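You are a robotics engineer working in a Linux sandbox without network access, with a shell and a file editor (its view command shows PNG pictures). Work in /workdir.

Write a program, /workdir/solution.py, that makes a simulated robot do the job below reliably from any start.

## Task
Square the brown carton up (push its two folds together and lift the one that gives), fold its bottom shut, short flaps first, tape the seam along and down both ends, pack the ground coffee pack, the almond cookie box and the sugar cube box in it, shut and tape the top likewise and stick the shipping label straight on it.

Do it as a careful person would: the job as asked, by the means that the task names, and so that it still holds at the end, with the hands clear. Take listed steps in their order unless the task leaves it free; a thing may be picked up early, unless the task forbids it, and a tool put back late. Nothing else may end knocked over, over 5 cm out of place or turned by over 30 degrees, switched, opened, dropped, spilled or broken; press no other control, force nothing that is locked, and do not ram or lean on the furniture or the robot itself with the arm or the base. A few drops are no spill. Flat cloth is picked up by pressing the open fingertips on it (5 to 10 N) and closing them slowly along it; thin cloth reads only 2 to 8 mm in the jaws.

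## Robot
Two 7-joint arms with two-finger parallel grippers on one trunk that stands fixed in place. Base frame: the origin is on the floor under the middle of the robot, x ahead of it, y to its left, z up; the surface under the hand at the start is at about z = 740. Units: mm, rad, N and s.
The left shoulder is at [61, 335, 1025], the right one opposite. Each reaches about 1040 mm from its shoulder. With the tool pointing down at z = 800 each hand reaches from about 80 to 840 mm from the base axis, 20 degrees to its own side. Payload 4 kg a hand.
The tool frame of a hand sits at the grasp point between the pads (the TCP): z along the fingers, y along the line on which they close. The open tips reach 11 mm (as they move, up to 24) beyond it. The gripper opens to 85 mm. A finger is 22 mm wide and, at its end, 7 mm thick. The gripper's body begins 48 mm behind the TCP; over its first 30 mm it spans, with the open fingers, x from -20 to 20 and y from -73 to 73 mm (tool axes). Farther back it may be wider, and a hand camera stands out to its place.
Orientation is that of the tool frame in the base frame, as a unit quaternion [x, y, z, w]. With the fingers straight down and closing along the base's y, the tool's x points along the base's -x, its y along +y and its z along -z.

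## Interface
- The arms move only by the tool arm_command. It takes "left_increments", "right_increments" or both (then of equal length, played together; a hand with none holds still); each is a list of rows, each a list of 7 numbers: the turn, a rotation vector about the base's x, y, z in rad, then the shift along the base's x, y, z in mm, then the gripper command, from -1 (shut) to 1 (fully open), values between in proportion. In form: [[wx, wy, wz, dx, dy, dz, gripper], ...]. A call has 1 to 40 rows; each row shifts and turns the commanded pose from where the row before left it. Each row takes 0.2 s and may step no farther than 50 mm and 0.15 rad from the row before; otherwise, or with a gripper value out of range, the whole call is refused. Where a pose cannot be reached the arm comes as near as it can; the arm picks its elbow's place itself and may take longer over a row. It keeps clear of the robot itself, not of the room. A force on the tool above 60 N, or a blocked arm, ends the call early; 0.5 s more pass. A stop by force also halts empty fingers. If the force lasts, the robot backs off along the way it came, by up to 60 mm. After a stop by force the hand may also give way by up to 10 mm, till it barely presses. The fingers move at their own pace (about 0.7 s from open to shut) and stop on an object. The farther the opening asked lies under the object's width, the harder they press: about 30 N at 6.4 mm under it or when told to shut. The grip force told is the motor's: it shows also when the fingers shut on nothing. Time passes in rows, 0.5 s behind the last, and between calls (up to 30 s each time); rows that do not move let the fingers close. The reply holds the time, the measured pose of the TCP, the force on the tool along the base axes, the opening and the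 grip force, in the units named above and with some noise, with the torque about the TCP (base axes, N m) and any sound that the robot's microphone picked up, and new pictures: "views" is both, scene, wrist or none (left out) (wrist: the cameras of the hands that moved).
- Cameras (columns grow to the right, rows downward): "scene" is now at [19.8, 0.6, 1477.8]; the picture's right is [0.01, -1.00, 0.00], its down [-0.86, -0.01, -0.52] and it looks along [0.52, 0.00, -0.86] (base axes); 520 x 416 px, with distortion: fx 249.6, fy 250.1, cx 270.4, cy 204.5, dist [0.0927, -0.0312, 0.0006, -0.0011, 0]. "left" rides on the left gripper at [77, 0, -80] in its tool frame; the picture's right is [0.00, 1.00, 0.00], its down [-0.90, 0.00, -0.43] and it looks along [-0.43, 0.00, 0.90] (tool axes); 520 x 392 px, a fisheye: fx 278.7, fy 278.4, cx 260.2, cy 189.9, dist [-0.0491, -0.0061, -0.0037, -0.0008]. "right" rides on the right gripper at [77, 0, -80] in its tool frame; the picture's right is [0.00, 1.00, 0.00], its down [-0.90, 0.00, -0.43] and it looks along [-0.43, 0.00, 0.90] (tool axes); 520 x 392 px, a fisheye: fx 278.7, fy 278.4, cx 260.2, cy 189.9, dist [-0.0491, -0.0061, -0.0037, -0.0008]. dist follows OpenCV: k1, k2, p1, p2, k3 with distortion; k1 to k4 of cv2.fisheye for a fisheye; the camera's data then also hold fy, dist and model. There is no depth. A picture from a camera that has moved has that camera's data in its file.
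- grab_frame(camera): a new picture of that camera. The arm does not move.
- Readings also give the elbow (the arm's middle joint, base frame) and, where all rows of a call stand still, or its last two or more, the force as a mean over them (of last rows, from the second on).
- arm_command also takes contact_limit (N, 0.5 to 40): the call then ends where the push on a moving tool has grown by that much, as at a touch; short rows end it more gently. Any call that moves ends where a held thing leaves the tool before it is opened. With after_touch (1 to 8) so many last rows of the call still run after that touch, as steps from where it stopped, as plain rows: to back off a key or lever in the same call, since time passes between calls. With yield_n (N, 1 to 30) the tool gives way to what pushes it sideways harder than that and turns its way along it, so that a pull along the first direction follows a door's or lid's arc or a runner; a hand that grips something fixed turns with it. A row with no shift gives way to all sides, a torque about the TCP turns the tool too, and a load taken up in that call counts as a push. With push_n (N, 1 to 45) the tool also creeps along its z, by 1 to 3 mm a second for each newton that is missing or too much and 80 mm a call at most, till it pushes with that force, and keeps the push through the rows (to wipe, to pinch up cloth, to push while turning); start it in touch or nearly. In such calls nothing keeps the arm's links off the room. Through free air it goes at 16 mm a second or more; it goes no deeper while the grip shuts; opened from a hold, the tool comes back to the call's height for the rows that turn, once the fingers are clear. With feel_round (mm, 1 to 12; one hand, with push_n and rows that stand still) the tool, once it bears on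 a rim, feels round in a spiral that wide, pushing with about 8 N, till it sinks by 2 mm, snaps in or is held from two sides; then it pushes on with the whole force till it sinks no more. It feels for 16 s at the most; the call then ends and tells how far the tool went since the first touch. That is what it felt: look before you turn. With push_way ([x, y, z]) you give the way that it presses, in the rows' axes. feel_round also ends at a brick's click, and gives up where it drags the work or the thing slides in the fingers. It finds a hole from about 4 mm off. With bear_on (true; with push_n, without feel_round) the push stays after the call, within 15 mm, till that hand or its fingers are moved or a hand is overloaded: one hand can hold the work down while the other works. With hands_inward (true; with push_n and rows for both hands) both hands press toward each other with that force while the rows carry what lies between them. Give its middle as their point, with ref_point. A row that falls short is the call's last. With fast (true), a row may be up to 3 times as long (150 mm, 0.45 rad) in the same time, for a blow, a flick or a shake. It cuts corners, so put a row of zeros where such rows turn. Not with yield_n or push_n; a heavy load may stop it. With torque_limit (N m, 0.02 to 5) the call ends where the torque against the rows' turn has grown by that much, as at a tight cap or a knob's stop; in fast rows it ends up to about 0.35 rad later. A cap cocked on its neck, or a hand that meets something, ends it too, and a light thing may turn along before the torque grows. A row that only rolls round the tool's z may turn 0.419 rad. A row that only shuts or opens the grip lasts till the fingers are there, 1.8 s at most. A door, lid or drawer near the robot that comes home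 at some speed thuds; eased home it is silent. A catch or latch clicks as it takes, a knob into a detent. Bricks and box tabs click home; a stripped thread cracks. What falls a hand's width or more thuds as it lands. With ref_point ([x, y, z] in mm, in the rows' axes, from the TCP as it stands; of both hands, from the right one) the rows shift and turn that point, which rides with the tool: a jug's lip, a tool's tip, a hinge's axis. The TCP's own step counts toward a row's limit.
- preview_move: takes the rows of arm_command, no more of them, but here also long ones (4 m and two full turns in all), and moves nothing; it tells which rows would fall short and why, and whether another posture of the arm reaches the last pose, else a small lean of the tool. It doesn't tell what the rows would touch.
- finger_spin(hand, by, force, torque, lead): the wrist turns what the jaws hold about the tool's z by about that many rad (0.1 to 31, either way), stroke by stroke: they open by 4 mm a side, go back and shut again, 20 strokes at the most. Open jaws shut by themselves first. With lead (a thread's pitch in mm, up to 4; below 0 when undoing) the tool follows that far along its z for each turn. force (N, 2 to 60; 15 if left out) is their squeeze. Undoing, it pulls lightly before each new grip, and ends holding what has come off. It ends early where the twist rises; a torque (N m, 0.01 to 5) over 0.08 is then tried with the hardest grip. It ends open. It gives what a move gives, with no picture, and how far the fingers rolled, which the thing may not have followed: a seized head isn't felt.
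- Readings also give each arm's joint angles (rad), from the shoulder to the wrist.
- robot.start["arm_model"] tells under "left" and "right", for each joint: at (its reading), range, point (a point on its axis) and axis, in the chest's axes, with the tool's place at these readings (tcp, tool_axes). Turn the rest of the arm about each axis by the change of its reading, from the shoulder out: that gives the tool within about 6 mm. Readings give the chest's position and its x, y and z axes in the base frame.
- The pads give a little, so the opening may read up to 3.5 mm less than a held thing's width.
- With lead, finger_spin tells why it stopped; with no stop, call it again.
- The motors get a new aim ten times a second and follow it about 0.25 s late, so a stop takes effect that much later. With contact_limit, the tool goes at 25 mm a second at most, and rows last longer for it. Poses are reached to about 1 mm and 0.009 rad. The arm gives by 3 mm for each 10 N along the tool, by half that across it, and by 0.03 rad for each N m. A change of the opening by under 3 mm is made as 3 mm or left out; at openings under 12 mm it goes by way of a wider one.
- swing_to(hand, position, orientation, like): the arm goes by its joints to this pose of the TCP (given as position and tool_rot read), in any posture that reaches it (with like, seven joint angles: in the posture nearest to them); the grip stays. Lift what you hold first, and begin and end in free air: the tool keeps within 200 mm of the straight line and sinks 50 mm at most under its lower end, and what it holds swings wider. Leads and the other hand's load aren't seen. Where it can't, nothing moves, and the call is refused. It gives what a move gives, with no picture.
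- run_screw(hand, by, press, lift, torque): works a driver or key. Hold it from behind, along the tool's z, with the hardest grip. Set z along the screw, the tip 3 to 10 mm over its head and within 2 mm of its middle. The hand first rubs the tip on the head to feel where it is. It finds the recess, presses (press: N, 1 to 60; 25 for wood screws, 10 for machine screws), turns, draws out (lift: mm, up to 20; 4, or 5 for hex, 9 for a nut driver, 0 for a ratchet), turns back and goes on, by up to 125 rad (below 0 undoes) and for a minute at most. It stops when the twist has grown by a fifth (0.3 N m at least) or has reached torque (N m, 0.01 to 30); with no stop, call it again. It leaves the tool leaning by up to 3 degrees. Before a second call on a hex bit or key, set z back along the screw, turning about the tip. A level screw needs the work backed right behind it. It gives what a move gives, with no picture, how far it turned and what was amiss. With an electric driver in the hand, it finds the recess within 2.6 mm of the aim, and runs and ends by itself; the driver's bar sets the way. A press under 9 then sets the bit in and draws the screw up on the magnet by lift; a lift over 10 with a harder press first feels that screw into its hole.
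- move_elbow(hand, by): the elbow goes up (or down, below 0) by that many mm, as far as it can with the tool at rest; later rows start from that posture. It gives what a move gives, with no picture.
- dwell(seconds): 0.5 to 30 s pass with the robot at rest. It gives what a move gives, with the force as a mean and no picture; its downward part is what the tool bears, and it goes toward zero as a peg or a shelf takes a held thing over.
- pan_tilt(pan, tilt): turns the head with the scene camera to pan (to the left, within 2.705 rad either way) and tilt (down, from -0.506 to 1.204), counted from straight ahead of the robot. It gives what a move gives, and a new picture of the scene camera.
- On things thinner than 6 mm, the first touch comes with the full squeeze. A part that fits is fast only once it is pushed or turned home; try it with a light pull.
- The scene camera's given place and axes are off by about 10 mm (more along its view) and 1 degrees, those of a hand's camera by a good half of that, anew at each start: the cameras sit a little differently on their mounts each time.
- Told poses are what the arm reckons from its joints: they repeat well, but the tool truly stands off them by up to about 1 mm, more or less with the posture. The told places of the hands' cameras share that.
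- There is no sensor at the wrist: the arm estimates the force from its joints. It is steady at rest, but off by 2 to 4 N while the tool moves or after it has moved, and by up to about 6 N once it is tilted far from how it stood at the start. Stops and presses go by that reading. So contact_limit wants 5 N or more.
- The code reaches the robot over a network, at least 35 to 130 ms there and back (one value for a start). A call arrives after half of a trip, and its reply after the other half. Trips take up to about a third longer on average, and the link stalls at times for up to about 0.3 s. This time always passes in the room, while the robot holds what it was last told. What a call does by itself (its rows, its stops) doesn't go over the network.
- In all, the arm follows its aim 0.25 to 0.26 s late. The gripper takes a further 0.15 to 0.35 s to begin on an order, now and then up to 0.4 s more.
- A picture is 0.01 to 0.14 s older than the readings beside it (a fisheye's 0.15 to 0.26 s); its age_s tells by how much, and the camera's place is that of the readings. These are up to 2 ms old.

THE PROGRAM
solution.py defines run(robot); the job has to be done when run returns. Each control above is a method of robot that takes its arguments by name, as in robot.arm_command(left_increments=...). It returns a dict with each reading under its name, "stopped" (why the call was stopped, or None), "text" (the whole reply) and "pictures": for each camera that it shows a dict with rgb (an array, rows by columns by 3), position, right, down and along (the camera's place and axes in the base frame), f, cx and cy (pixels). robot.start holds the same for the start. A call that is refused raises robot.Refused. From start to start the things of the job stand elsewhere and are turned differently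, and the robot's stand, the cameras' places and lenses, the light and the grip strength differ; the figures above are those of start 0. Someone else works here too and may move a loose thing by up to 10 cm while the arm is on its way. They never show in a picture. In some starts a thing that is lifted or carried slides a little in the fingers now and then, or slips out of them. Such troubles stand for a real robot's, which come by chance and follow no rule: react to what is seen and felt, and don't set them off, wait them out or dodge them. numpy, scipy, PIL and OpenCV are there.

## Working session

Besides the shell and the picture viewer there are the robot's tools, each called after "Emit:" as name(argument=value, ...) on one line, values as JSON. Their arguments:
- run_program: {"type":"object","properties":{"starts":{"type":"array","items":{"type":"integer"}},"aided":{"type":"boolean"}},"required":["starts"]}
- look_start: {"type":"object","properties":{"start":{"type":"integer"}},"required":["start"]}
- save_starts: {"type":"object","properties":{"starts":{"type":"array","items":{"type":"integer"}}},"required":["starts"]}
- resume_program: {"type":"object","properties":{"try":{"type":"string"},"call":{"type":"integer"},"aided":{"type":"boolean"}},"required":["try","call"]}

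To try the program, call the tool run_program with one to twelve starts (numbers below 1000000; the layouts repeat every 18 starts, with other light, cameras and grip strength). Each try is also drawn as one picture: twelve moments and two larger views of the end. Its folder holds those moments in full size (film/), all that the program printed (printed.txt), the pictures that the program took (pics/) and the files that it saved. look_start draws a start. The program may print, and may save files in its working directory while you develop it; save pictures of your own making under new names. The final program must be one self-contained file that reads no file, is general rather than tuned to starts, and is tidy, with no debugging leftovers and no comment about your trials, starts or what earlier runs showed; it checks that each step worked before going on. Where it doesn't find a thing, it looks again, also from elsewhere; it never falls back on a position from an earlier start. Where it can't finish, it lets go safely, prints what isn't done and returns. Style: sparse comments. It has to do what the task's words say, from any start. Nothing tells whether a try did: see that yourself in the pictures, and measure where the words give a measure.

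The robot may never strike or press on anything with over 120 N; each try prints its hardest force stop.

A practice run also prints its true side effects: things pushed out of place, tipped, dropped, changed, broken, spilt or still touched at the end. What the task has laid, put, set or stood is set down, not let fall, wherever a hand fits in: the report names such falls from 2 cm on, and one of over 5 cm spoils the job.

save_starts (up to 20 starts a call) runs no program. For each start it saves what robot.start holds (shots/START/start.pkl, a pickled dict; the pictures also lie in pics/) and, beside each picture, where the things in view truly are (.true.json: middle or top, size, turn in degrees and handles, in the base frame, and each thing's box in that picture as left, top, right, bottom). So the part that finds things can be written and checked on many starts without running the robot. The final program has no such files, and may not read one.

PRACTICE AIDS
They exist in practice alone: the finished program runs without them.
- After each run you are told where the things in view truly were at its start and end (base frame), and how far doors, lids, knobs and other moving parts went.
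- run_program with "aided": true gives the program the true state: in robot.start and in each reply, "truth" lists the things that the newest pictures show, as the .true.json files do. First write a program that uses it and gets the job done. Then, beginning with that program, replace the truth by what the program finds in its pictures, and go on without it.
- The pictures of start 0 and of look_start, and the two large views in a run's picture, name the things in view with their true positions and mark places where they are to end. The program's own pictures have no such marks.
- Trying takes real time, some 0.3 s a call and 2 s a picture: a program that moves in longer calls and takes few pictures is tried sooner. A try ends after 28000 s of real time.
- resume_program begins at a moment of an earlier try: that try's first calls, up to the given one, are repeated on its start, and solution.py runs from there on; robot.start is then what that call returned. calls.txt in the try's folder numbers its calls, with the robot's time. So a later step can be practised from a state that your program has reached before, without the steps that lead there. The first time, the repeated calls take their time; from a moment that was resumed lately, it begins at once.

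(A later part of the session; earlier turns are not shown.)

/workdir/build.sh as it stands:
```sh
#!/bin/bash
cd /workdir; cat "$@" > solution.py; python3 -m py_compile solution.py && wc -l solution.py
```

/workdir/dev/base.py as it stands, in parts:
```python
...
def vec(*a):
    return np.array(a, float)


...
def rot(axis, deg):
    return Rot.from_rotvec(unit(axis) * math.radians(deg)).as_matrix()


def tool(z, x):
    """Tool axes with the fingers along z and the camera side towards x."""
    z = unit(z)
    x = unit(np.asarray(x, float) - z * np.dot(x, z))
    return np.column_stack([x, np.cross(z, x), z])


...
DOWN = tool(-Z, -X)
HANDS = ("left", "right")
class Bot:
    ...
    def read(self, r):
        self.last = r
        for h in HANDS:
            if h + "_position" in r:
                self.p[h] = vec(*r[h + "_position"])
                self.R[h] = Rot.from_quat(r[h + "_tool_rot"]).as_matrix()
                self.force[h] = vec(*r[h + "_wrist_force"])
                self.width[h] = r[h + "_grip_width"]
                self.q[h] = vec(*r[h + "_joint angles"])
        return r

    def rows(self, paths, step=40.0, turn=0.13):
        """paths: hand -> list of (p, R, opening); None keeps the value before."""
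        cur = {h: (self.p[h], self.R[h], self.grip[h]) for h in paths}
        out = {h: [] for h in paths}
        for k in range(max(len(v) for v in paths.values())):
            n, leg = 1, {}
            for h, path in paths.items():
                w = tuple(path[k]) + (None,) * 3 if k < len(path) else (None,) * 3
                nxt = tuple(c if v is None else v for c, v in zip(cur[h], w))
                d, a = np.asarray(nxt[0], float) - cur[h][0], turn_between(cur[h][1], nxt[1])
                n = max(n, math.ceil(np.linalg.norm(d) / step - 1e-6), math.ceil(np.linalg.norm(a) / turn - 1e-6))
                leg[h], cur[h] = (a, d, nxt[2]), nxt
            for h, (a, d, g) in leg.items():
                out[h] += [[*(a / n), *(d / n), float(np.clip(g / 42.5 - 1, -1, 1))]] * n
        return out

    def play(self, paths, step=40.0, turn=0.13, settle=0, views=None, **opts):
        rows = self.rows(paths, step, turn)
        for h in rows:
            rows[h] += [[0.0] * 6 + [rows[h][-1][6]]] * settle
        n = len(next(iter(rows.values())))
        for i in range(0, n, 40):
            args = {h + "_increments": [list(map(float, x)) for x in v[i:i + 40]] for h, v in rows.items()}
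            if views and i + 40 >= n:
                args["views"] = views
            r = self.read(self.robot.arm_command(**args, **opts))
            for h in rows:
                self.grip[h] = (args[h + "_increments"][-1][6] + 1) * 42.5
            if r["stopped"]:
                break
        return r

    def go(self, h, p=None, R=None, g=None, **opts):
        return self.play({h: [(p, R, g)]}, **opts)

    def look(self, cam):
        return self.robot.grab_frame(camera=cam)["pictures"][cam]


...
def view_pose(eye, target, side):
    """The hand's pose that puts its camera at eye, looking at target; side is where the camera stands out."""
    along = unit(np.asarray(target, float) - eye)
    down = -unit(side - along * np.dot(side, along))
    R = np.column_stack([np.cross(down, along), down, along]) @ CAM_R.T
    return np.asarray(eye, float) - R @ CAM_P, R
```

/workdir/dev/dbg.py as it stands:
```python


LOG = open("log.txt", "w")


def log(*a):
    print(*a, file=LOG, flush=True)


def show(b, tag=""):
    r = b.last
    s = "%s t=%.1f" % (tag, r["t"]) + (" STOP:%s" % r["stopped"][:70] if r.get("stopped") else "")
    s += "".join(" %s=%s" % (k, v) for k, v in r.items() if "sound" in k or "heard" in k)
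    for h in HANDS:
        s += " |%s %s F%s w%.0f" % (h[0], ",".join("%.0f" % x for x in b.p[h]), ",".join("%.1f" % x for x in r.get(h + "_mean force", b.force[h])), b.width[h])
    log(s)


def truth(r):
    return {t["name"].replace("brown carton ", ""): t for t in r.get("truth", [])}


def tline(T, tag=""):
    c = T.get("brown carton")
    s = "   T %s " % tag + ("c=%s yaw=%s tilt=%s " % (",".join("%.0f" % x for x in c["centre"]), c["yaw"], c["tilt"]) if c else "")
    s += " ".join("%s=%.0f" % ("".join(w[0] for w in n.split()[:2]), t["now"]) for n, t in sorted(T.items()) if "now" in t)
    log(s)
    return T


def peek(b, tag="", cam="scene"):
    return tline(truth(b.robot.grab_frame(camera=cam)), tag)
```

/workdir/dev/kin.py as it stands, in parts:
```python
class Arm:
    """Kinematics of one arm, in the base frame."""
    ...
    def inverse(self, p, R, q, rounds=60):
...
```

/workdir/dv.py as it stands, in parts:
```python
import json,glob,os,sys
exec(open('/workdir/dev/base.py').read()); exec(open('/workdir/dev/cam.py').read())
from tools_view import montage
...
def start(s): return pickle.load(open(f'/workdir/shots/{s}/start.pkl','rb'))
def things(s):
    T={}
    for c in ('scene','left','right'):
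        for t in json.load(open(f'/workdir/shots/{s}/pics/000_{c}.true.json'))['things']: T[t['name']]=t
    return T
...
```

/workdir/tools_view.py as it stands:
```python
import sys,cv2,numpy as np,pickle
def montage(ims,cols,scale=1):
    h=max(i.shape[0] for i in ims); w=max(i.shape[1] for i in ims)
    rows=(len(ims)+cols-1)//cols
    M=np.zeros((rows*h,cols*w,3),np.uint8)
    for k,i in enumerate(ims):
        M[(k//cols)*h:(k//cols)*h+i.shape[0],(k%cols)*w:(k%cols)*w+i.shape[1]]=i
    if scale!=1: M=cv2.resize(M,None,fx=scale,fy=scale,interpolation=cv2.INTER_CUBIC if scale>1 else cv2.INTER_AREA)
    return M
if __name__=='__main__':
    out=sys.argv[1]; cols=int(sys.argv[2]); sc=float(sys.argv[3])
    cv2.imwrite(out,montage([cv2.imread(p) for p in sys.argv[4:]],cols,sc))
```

View /workdir/tmp/a.png

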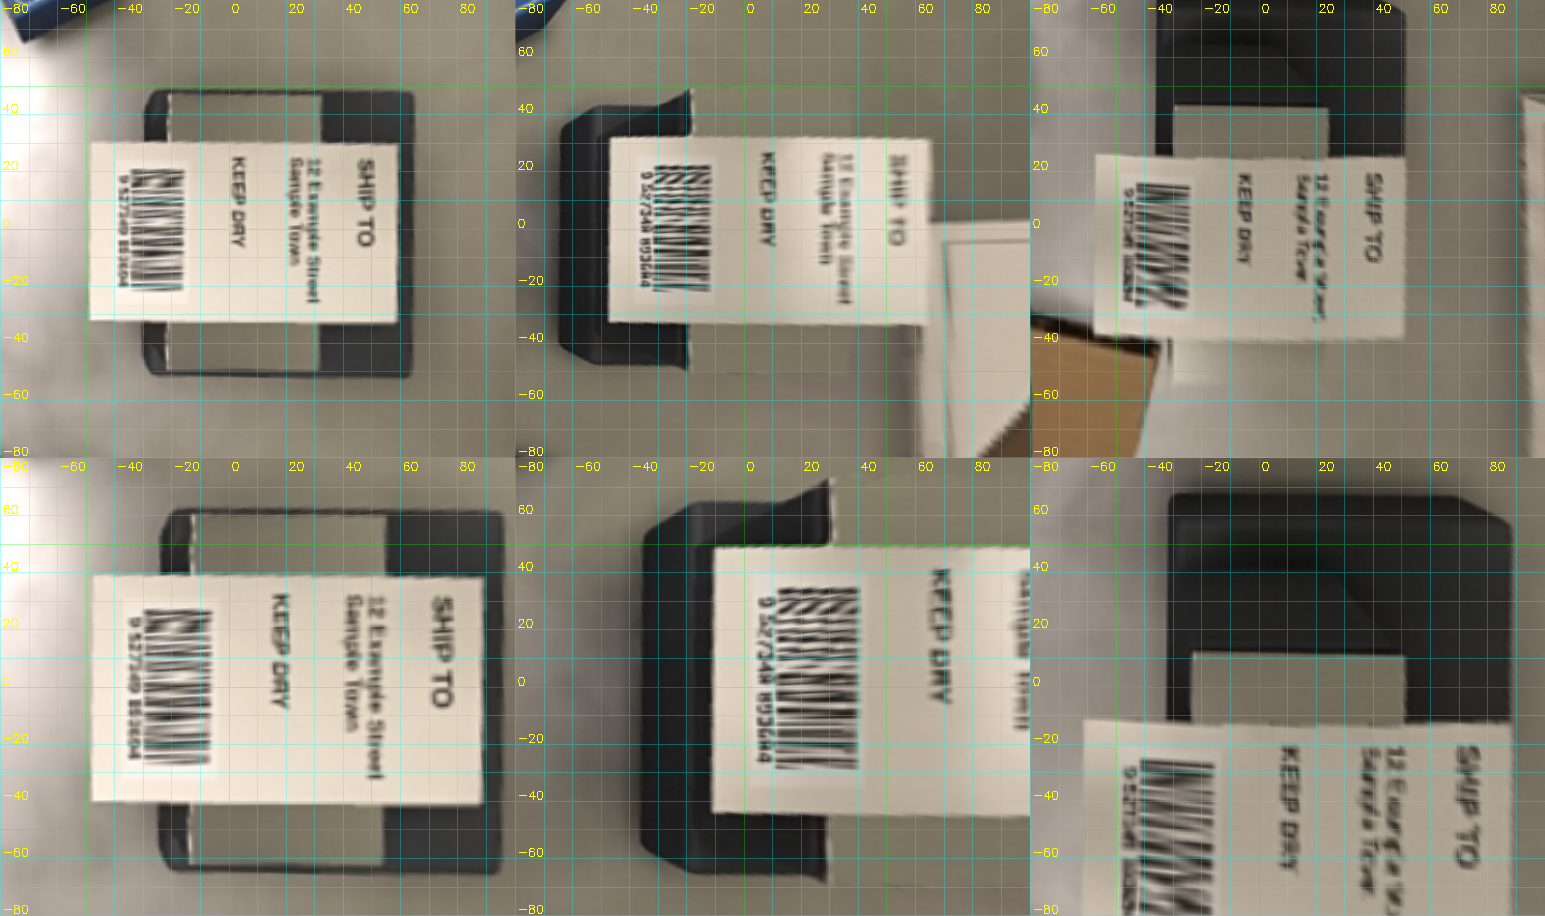

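```bash
cd /workdir; python3 - <<'EOF'
s=open('dev/dbg.py').read()
s=s.replace('''    log(s)


def truth''','''    log(s)
    for line in r["text"].split("\\n"):
        if not line.startswith(("t:", "left_", "right_", "chest", "head pan", "left joints", "right joints", "truth", "stopped in")):
            log("      >>", line[:260])


def truth''')
s+='''

def tip(w):
    return math.sqrt(57.5**2 - (w / 2 - 5.5)**2) - 33


def at(R, tool_point, world_point, g=None):
    return (np.asarray(world_point, float) - R @ np.asarray(tool_point, float), R, g)


VARIANTS = [208.0, 226.7, 199.6, 236.0, 242.7, 244.2, 264.6, 212.6, 207.5, 202.8, 236.9, 234.3]


def variant(robot):
    return VARIANTS.index(round(robot.start["pictures"]["scene"]["f"], 1))


def home(b):
    b.play({"left": [(vec(450, 180, 1000), tool(-Z, -Y))], "right": [(vec(450, -330, 1000), tool(-Z, Y))]}, step=50, turn=0.4)
    b.play({"left": [(None, tool(-Z, X))], "right": [(None, tool(-Z, X))]}, turn=0.4)
'''
open('dev/dbg.py','w').write(s)
s=open('dev/base.py').read()
s=s.replace('''                n = max(n, math.ceil(np.linalg.norm(d) / step - 1e-6), math.ceil(np.linalg.norm(a) / turn - 1e-6))
''','''                roll = np.linalg.norm(d) < 1e-6 and np.linalg.norm(np.cross(a, nxt[1][:, 2])) < 0.03
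                if roll and np.linalg.norm(a) > 0.2:
                    a = nxt[1][:, 2] * (a @ nxt[1][:, 2])
                most = turn if roll else min(turn, 0.149)
                n = max(n, math.ceil(np.linalg.norm(d) / min(step, 49.9) - 1e-6), math.ceil(np.linalg.norm(a) / most - 1e-6))
''')
s=s.replace('''                    a = nxt[1][:, 2] * (a @ nxt[1][:, 2])
''','''                    a = cur[h][1][:, 2] * (a @ cur[h][1][:, 2])
                    nxt = (nxt[0], Rot.from_rotvec(a).as_matrix() @ cur[h][1], nxt[2])
''')
open('dev/base.py','w').write(s)
EOF
cat > dev/e1.py <<'EOF'


def v_hand(b, robot):
    b.play({"left": [(vec(450, 120, 950), DOWN)], "right": [(vec(450, -330, 1000), tool(-Z, Y))]}, step=50)
    p, R = view_pose(vec(450, -150, 1050), vec(450, 120, 1050), Z)
    b.go("right", p, R, settle=3); show(b, "view")
    for x, g in ((-X, 85), (-X, 55), (-X, 0), (-Y, 0), (X, 85)):
        b.go("left", None, tool(-Z, x), g, turn=0.4, settle=5, views="wrist"); show(b, "g%d" % g)
        b.look("right")
    b.play({"left": [(vec(450, 100, 950),)], "right": [(vec(450, -250, 950), tool(-Z, X))]}, settle=1)
    r = robot.preview_move(right_increments=[[0, 0, 0, 0, 10, 0, 1]] * 35)
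    log(r["text"])
    r = robot.preview_move(left_increments=[[0, 0, 0, 0, -10, 0, 1]] * 35)
    log(r["text"])
    r = robot.preview_move(left_increments=[[0, 0, 0, -15, 0, 0, 1]] * 30)
    log(r["text"])
    b.go("right", vec(450, 50, 950), step=15, settle=2); show(b, "close")


def gun_pose(roller, u, th):
    t = math.radians(th)
    xg, yg = -Z * math.cos(t) + u * math.sin(t), -u * math.cos(t) - Z * math.sin(t)
    return roller - 186 * xg + 33 * yg, tool(-np.cross(xg, yg), xg)


def v_gun(b, robot, on_carton):
    home(b)
    G = rot(Z, 3)
    g = vec(461, -443, 769) + G @ vec(-45, -17, 0)
    R = tool(-Z, G[:, 0])
    b.play({"right": [(g + Z * 100, R, 50), (g + Z * 3,)]}, settle=3, views="wrist"); show(b, "at gun")
    b.go("right", g=0, settle=5, views="wrist"); show(b, "gripped")
    b.go("right", g + Z * 150, step=20, settle=4, views="wrist"); show(b, "lifted")
    log(truth(b.last).get("red tape gun"))
    u = -X
    z0 = 751 if on_carton else 740
    r0 = vec(500, -200, z0 + 12.5) if on_carton else vec(600, -120, z0 + 12.5)
    if on_carton:
        lp = (vec(400, -100, 772 + 30), tool(-Z - 0.5 * Y, -Y), 60)
    else:
        lp = view_pose(vec(560, 70, 880), vec(570, -120, 780), Z)
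        r0 = vec(620, -120, z0 + 12.5)
    b.play({"right": [(vec(480, -380, 1050),), gun_pose(r0 + Z * 110, u, -10)], "left": [(None,), (vec(480, 50, 950), lp[1], 60 if on_carton else 85)]}); show(b, "up")
    b.play({"right": [gun_pose(r0 + Z * 15, u, -10)], "left": [lp]}, settle=3, views="both"); show(b, "over")
    b.look("right"); b.look("left")
    if on_carton:
        b.go("left", b.p["left"] - Z * 50, step=5, contact_limit=12); show(b, "hold")
        b.go("left", b.p["left"] - Z * 3)
    b.go("right", b.p["right"] - Z * 30, step=3, contact_limit=6); show(b, "touch")
    b.go("right", b.p["right"] - Z * 2, settle=3); show(b, "press")
    b.look("left")
    for k in range(2):
        b.go("right", b.p["right"] + u * 40 - Z * 1.5, step=8, settle=2); show(b, "lay")
    b.look("left"); b.look("scene")
    p = b.p["right"] - gun_pose(vec(0, 0, 0), u, -10)[0]
    b.play({"right": [gun_pose(p + Z * 20 + u * 25, u, -10)]}, step=6, settle=3); show(b, "raised")
    b.look("left")
    for th in (15, 35, 50, 65):
        t = math.radians(th)
        b.play({"right": [gun_pose(p + Z * (20 + max(0, th - 35) * 1.2) + u * (25 + (th + 10) * 0.6), u, th)]}, step=15, settle=3); show(b, "tilt %d" % th)
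        b.look("left")
    b.go("right", b.p["right"] + u * 30 + Z * 20, step=6, settle=3); show(b, "pull")
    b.look("left"); b.look("scene"); b.look("right")


def v_label(b, robot):
    home(b)
    c = vec(545, 132, 815)
    f = rot(Z, 12)[:, 0]
    d = rot(Z, -50) @ f
    R = tool(d, np.cross(Z, d))
    R = R if R[1, 0] < 0 else tool(d, -np.cross(Z, d))
    t = c - f * 40
    eye = view_pose(vec(520, -60, 900), c, Z)
    b.play({"left": [(t - d * 100 + Z * 130, tool(-Z + d, R[:, 0]), 30), (t - d * 100 + Z * 50, R), (t - d * 60,)], "right": [(vec(480, -200, 950), tool(-Z, Y)), eye]}, settle=2); show(b, "pre")
    b.go("left", t - d * 17, step=10, settle=3, views="wrist"); show(b, "at")
    b.look("right")
    b.go("left", g=0, settle=5); show(b, "shut")
    b.look("right")
    b.go("left", b.p["left"] + Z * 15, step=3, settle=2); show(b, "lift")
    b.look("right")
    b.go("left", b.p["left"] + Z * 35, step=5, settle=2, views="wrist"); show(b, "lift")
    b.look("right")
    log(truth(b.last).get("shipping label"))
    tgt = vec(400, -100, 751)
    R2 = rot(np.cross(Z, d), 35) @ R
    eye = view_pose(vec(560, -230, 900), tgt + f * 30, Z + X)
    b.play({"left": [(tgt + Z * 120, R), at(R2, (0, 0, 24), tgt + Z * 60)], "right": [(vec(480, -250, 950), tool(-Z, Y)), eye]}, settle=2); show(b, "carry")
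    b.look("right")
    for z in (35, 10):
        b.play({"left": [at(R2, (0, 0, 24), tgt + Z * z - f * (35 - z) * 0.3)]}, step=5, settle=2); show(b, "down")
        b.look("right")
    b.go("left", g=20, settle=4); show(b, "open")
    b.look("right")
    b.go("left", b.p["left"] - d * 25, step=5, settle=2); show(b, "back")
    b.look("right")
    b.go("left", b.p["left"] - d * 25 + Z * 50, step=10, settle=2, views="wrist"); show(b, "away")
    b.look("right")
    log(truth(b.last).get("shipping label"))


def clamp_pose(h, c, roll, inc, gap, w=60):
    s = 1 if h == "left" else -1
    i = math.radians(inc)
    R = rot(Y, roll) @ tool(-s * Y * math.cos(i) - Z * math.sin(i), Z - s * Y)
    return at(R, (11, 0, tip(w)), c + s * Y * (72 + gap), w)


def v_carton(b, robot, over, mode):
    T = truth(robot.start)
    c = vec(*T["brown carton"]["centre"]); c[2] = 740
    u = rot(Z, T["brown carton"]["yaw"])[:, 0]
    hh = np.cross(Z, u)
    R = tool(-Z, u)
    b.play({"left": [(None, tool(-Z, -Y), 50), (None, R)], "right": [(None, tool(-Z, Y), 50), (None, tool(-Z, X)), (None, R)]}, turn=0.4)
    pl, pr = c - u * 118 + Z * 22.5, c + u * 257 + Z * 22.5
    b.play({"left": [(pl + Z * 80,), (pl,)], "right": [(pr + Z * 80,), (pr,)]}, step=50, settle=2)
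    show(b, "down")
    piv = c + u * 100 + Z * 3
    def arc(a, r, piv, u):
        a = math.radians(a)
        return at(tool(-Z, u), (11, 0, 21), piv - u * r * math.cos(a) + Z * r * math.sin(a))
    b.play({"left": [(pl + u * 10,)] + [arc(a, 196, piv, u) for a in (3, 6, 10, 15, 20, 25, 30, 35, 40, 45, 50)], "right": [(pr - u * 8,)]}, step=10, settle=2); show(b, "opened")
    peek(b)
    piv2, u2 = vec(450, -50, 743), -Y
    b.play({"left": [arc(50, 196, piv2, u2)], "right": [at(tool(-Z, u2), (-11, 0, 21), piv2 + u2 * 138 - Z * 1.5)]}, step=10, settle=1); show(b, "moved")
    peek(b)
    b.play({"left": [arc(55, 196, piv2, u2)], "right": [(b.p["right"] + u2 * 30,)]}, step=10)
    b.play({"right": [(b.p["right"] + u2 * 80 + Z * 200,)]}, step=50); show(b, "right off")
    b.play({"left": [arc(a, 197, piv2, u2) for a in range(60, over + 1, 5)]}, step=18, settle=2); show(b, "over")
    peek(b)
    b.play({"left": [arc(a, 197, piv2, u2) for a in range(over, 89, -5)] + [arc(90, 215, piv2, u2)]}, step=18, settle=2); show(b, "back")
    T = peek(b)
    cc = vec(450, -120, 842)
    if "back wall" in T and "brown carton" in T:
        cc = (vec(*T["back wall"]["centre"]) + T["brown carton"]["centre"]) / 2
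    log(cc)
    b.play({"left": [(b.p["left"] + Z * 20 + Y * 100, tool(-Z, -Y)), clamp_pose("left", cc + Z * 60, -45, 25, 60), clamp_pose("left", cc, -45, 25, 25)],
            "right": [(None, tool(-Z, X)), clamp_pose("right", cc + Z * 60, -45, 25, 60), clamp_pose("right", cc, -45, 25, 25)]}, step=50, turn=0.15, settle=1); show(b, "pre clamp")
    peek(b)
    b.play({h: [clamp_pose(h, cc, -45, 25, -4)] for h in HANDS}, step=6, settle=2); show(b, "clamped")
    up = vec(450, -120, 910)
    b.play({h: [clamp_pose(h, up, -45, 25, -4)] + [clamp_pose(h, up, a, 25, -4) for a in range(-39, 46, 6)] for h in HANDS}, step=20, settle=2); show(b, "turned")
    peek(b)
    cc = vec(450, -120, 861)
    b.play({h: [clamp_pose(h, cc, 45, 25, -4)] for h in HANDS}, step=10, settle=2); show(b, "set")
    b.play({h: [clamp_pose(h, cc, 45, 25, 10)] for h in HANDS}, step=5)
    b.play({h: [clamp_pose(h, cc + Z * 20, 45, 25, 60), (cc + Z * 170 + Y * (200 if h == "left" else -200), tool(-Z, Y * (-1 if h == "left" else 1)), 0)] for h in HANDS}, step=50, turn=0.15, settle=1); show(b, "free")
    T = peek(b)
    log([(n, t["pivot"], t["centre"]) for n, t in T.items() if "flap" in n])
    top = vec(450, -120, 911)
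    def flap(out, half, a, r, lift=0):
        a = math.radians(a)
        return top + out * half + (Z * math.cos(a) - out * math.sin(a)) * r + (Z * math.sin(a) + out * math.cos(a)) * lift
    if mode == "both":
        Rs = {"left": tool(-Z + 0.5 * X - 0.25 * Y, X), "right": tool(-Z - 0.5 * X + 0.25 * Y, X)}
        Rs = {"left": tool(-Z + 0.5 * X - 0.25 * Y, -Y), "right": tool(-Z - 0.4 * X + 0.25 * Y, Y)}
        outs = {"left": -X, "right": X}
        b.play({h: [at(Rs[h], (0, 0, 24), flap(outs[h], 100, 0, 110, 30)), at(Rs[h], (0, 0, 24), flap(outs[h], 100, 0, 50, 20))] for h in HANDS}, step=50, turn=0.15); show(b, "pre short")
        for goal in (90, 125):
            b.play({h: [at(Rs[h], (0, 0, 24), flap(outs[h], 100, a, 50, 8)) for a in range(0 if goal == 90 else 45, goal + 1, 5) if a % 15 == 0 or a == goal] for h in HANDS}, step=14, settle=2); show(b, "short %d" % goal)
            peek(b)
            b.play({h: [at(Rs[h], (0, 0, 24), flap(outs[h], 100, a, 50, 8)) for a in (goal - 25, goal - 50, 30)] for h in HANDS}, step=25, settle=2); show(b, "let")
            peek(b)
    else:
        for out in (X, -X):
            R = tool(-Z, X if out[0] < 0 else -Y) if False else tool(-Z, X)
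            b.play({"right": [at(R, (0, 0, 24), flap(out, 100, 0, 100))]}, step=50, turn=0.4, settle=1)
            b.play({"right": [at(R, (0, 0, 24), flap(out, 100, a, 67)) for a in range(0, 61, 10)]}, step=8, settle=2); show(b, "edge")
            peek(b)
            b.play({"right": [at(R, (0, 0, 24), flap(out, 100, a, 55, 8)) for a in (75, 90, 110, 130)]}, step=12, settle=2); show(b, "edge2")
            peek(b)
            b.play({"right": [(b.p["right"] + Z * 140,)]}, step=30, settle=1)
            peek(b)
    b.play({h: [(b.p[h] + Z * 50,), (top + Z * 150 + Y * (150 if h == "left" else -150), tool(-Z, Y * (-1 if h == "left" else 1)))] for h in HANDS}, step=50, turn=0.15)
    outs = {"left": Y, "right": -Y}
    Rs = {h: tool(-Z - outs[h] * 0.8, -outs[h]) for h in HANDS}
    b.play({h: [at(Rs[h], (0, 0, 20), flap(outs[h], 70, 0, 45, 25), 50)] for h in HANDS}, step=50, turn=0.15); show(b, "pre long")
    for lo, hi in ((0, 30), (45, 90)):
        b.play({h: [at(Rs[h], (0, 0, 20), flap(outs[h], 70, a, 42, 12)) for a in range(lo, hi + 1, 15)] for h in HANDS}, step=8, settle=2); show(b, "long")
        peek(b)
    b.play({h: [(b.p[h] + Z * 60 + outs[h] * 40,)] for h in HANDS}, step=25, settle=2); show(b, "long off")
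    peek(b)
    robot.dwell(seconds=3)
    peek(b)


def run(robot):
    b = Bot(robot)
    v = variant(robot)
    [lambda: v_hand(b, robot), lambda: v_gun(b, robot, False), lambda: v_gun(b, robot, True), lambda: v_label(b, robot),
     lambda: v_carton(b, robot, 100, "both"), lambda: v_carton(b, robot, 115, "edge")][v]()
EOF
cat > mock.py <<'EOF'
"""Kinematic stand-in for the robot: catches crashes, refused rows and unreachable poses before a real run."""
import sys,pickle,json,numpy as np,importlib.util,os
from scipy.spatial.transform import Rotation as Rot
import dv
class Refused(Exception): pass
class Mock:
    Refused=Refused
    def __init__(s,n):
        s.start=dv.start(n); s.start['truth']=list(dv.things(n).values()); s.t=0; s.n=0; s.pics=0
        s.arm={h:dv.Arm(s.start,h) for h in dv.HANDS}; s.q={h:s.arm[h].at.copy() for h in dv.HANDS}
        s.p={h:np.array(s.start[h+'_position']) for h in dv.HANDS}; s.R={h:Rot.from_quat(s.start[h+'_tool_rot']).as_matrix() for h in dv.HANDS}; s.w={h:85 for h in dv.HANDS}
    def reply(s):
        r=dict(s.start); r['text']=''; r['t']=s.t; s.n+=1
        for h in dv.HANDS:
            r[h+'_position']=list(s.p[h]); r[h+'_tool_rot']=list(Rot.from_matrix(s.R[h]).as_quat()); r[h+'_grip_width']=s.w[h]; r[h+'_joint angles']=list(s.q[h])
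        return r
    def arm_command(s,**k):
        n=0; ln=set()
        for h in dv.HANDS:
            rows=k.get(h+'_increments') or []; n=max(n,len(rows)); bad=0; lim=set()
            if rows: ln.add(len(rows))
            for r in rows:
                a=np.array(r[:3]); d=np.array(r[3:6]); roll=np.linalg.norm(np.cross(a,s.R[h][:,2]))<0.01 and np.linalg.norm(d)<1e-3
                assert np.linalg.norm(d)<=50 and np.linalg.norm(a)<=(0.419 if roll else 0.15) and abs(r[6])<=1,(h,r)
                s.p[h]=s.p[h]+d; s.R[h]=Rot.from_rotvec(a).as_matrix()@s.R[h]; s.w[h]=(r[6]+1)*42.5
                s.q[h],ok=s.arm[h].inverse(s.p[h],s.R[h],s.q[h]); bad+=not ok
                lim|=set(np.nonzero(np.minimum(s.q[h]-s.arm[h].range[:,0],s.arm[h].range[:,1]-s.q[h])<0.03)[0]+1)
            if bad or lim:
                f=sys._getframe()
                while f.f_code.co_name in('arm_command','play','go'): f=f.f_back
                print('  call',s.n+1,f.f_code.co_name,f.f_lineno,h,'UNREACHABLE' if bad else 'limit',[int(x) for x in lim],np.round(s.p[h]),np.round(s.q[h],2))
        assert 1<=n<=40 and len(ln)==1
        s.t+=n*0.2+0.6
        return s.reply()
    def grab_frame(s,camera): s.t+=0.1; s.pics+=1; return s.reply()
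    def dwell(s,seconds): s.t+=seconds; return s.reply()
    def __getattr__(s,n): return lambda **k: s.reply()
if __name__=='__main__':
    os.chdir('/workdir/tmp')
    for n in map(int,sys.argv[1:]):
        sp=importlib.util.spec_from_file_location('sol','/workdir/solution.py'); m=importlib.util.module_from_spec(sp); sp.loader.exec_module(m)
        r=Mock(n); print('start',n); m.run(r); print('  t=%.0f calls=%d pics=%d'%(r.t,r.n,r.pics))
EOF
./build.sh dev/base.py dev/dbg.py dev/e1.py; python3 mock.py 4 22 40 58 76 94
```

```text
358 solution.py
start 4
  t=28 calls=17 pics=5
start 22
  t=41 calls=30 pics=13
start 40
  t=45 calls=32 pics=13
start 58
  call 3 v_label 241 left UNREACHABLE [4, 7] [459. 161. 815.] [-1.02  2.   -0.66  2.45  1.05 -1.06  2.99]
  call 10 v_label 248 left limit [7] [492. 134. 865.] [-0.83  1.91 -0.89  2.5   0.79 -1.16  3.05]
  call 12 v_label 254 left UNREACHABLE [4, 6, 7] [385. -88. 825.] [ 0.31  1.76 -1.58  2.35 -0.48 -1.99  3.01]
  call 20 v_label 261 left limit [6] [357. -74. 775.] [ 0.35  1.84 -1.4   2.4  -0.34 -2.04  2.89]
  call 22 v_label 263 left limit [6] [338. -59. 825.] [ 0.44  1.55 -1.37  2.5  -0.65 -2.04  2.57]
  t=37 calls=23 pics=10
start 76
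  call 13 v_carton 304 right UNREACHABLE [7] [ 415. -304.  745.] [-1.42  1.61 -0.88  1.97 -0.03  0.6   3.05]
  call 15 v_carton 307 right limit [7] [ 415. -275.  745.] [-1.38  1.64 -0.89  2.02 -0.04  0.5   3.05]
  call 16 v_carton 309 right limit [7] [ 449. -210.  909.] [-0.7   1.08 -0.65  1.62 -0.5   1.32  1.52]
  call 22 v_carton 325 right limit [6] [ 579. -125.  983.] [ 0.03  0.97 -0.59  0.72  0.11  1.79  1.08]
  t=68 calls=40 pics=15
start 94
  call 13 v_carton 304 right UNREACHABLE [7] [ 415. -305.  745.] [-1.42  1.61 -0.88  1.96 -0.03  0.6   3.05]
  call 15 v_carton 307 right limit [7] [ 415. -276.  745.] [-1.38  1.64 -0.89  2.02 -0.04  0.5   3.05]
  call 16 v_carton 309 right limit [7] [ 449. -210.  909.] [-0.7   1.08 -0.65  1.62 -0.5   1.32  1.52]
  t=83 calls=45 pics=17
```

```bash
cd /workdir; python3 - <<'EOF'
s=open('dev/e1.py').read()
s=s.replace("d = rot(Z, -50) @ f","d = rot(Z, -72) @ f").replace("    R = R if R[1, 0] < 0 else tool(d, -np.cross(Z, d))\n","")
s=s.replace("t = c - f * 40","t = c - f * 39").replace('b.go("left", t - d * 17,','b.go("left", t - d * 26,').replace("(t - d * 60,)]","(t - d * 75,)]")
s=s.replace("tgt = vec(400, -100, 751)","tgt = vec(400, -120, 751)")
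s=s.replace('if "back wall" in T and "brown carton" in T:','if "back wall" in T and "brown carton" in T and T["brown carton"]["centre"][2] > 800:')
open('dev/e1.py','w').write(s)
EOF
./build.sh dev/base.py dev/dbg.py dev/e1.py; python3 mock.py 58 76
```

```text
357 solution.py
start 58
  call 12 v_label 253 left UNREACHABLE [5] [ 390. -103.  825.] [ 0.57  0.84 -0.32  2.36 -3.05  0.95  1.86]
  call 14 v_label 256 left limit [5] [ 390. -103.  800.] [ 0.58  0.93 -0.31  2.35 -3.04  1.02  1.88]
  call 16 v_label 256 left limit [5] [ 383. -105.  775.] [ 0.6   1.01 -0.29  2.34 -3.05  1.1   1.9 ]
  call 18 v_label 258 left limit [5] [ 383. -105.  775.] [ 0.6   1.01 -0.29  2.34 -3.05  1.1   1.9 ]
  call 20 v_label 260 left limit [5] [370. -83. 775.] [ 0.59  1.03 -0.29  2.42 -3.03  1.19  1.91]
  call 22 v_label 262 left limit [4, 5] [358. -61. 825.] [ 0.56  0.87 -0.31  2.52 -3.04  1.13  1.88]
  t=36 calls=23 pics=10
start 76
  call 13 v_carton 303 right UNREACHABLE [7] [ 451. -239.  841.] [-1.26  1.44 -1.03  2.12 -0.32  0.42  3.05]
  call 15 v_carton 306 right limit [7] [ 451. -210.  841.] [-1.21  1.47 -1.06  2.16 -0.33  0.3   3.05]
  call 16 v_carton 308 right limit [7] [ 449. -210.  909.] [-0.67  1.06 -0.58  1.63 -0.55  1.34  1.56]
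  call 22 v_carton 324 right limit [6] [ 579. -125.  983.] [ 0.05  0.96 -0.53  0.72  0.06  1.79  1.1 ]
  t=68 calls=40 pics=15
```

```bash
cd /workdir; sed -i 's/tgt = vec(400, -120, 751)/tgt = vec(440, -100, 751)/' dev/e1.py; ./build.sh dev/base.py dev/dbg.py dev/e1.py
```

```text
357 solution.py
```

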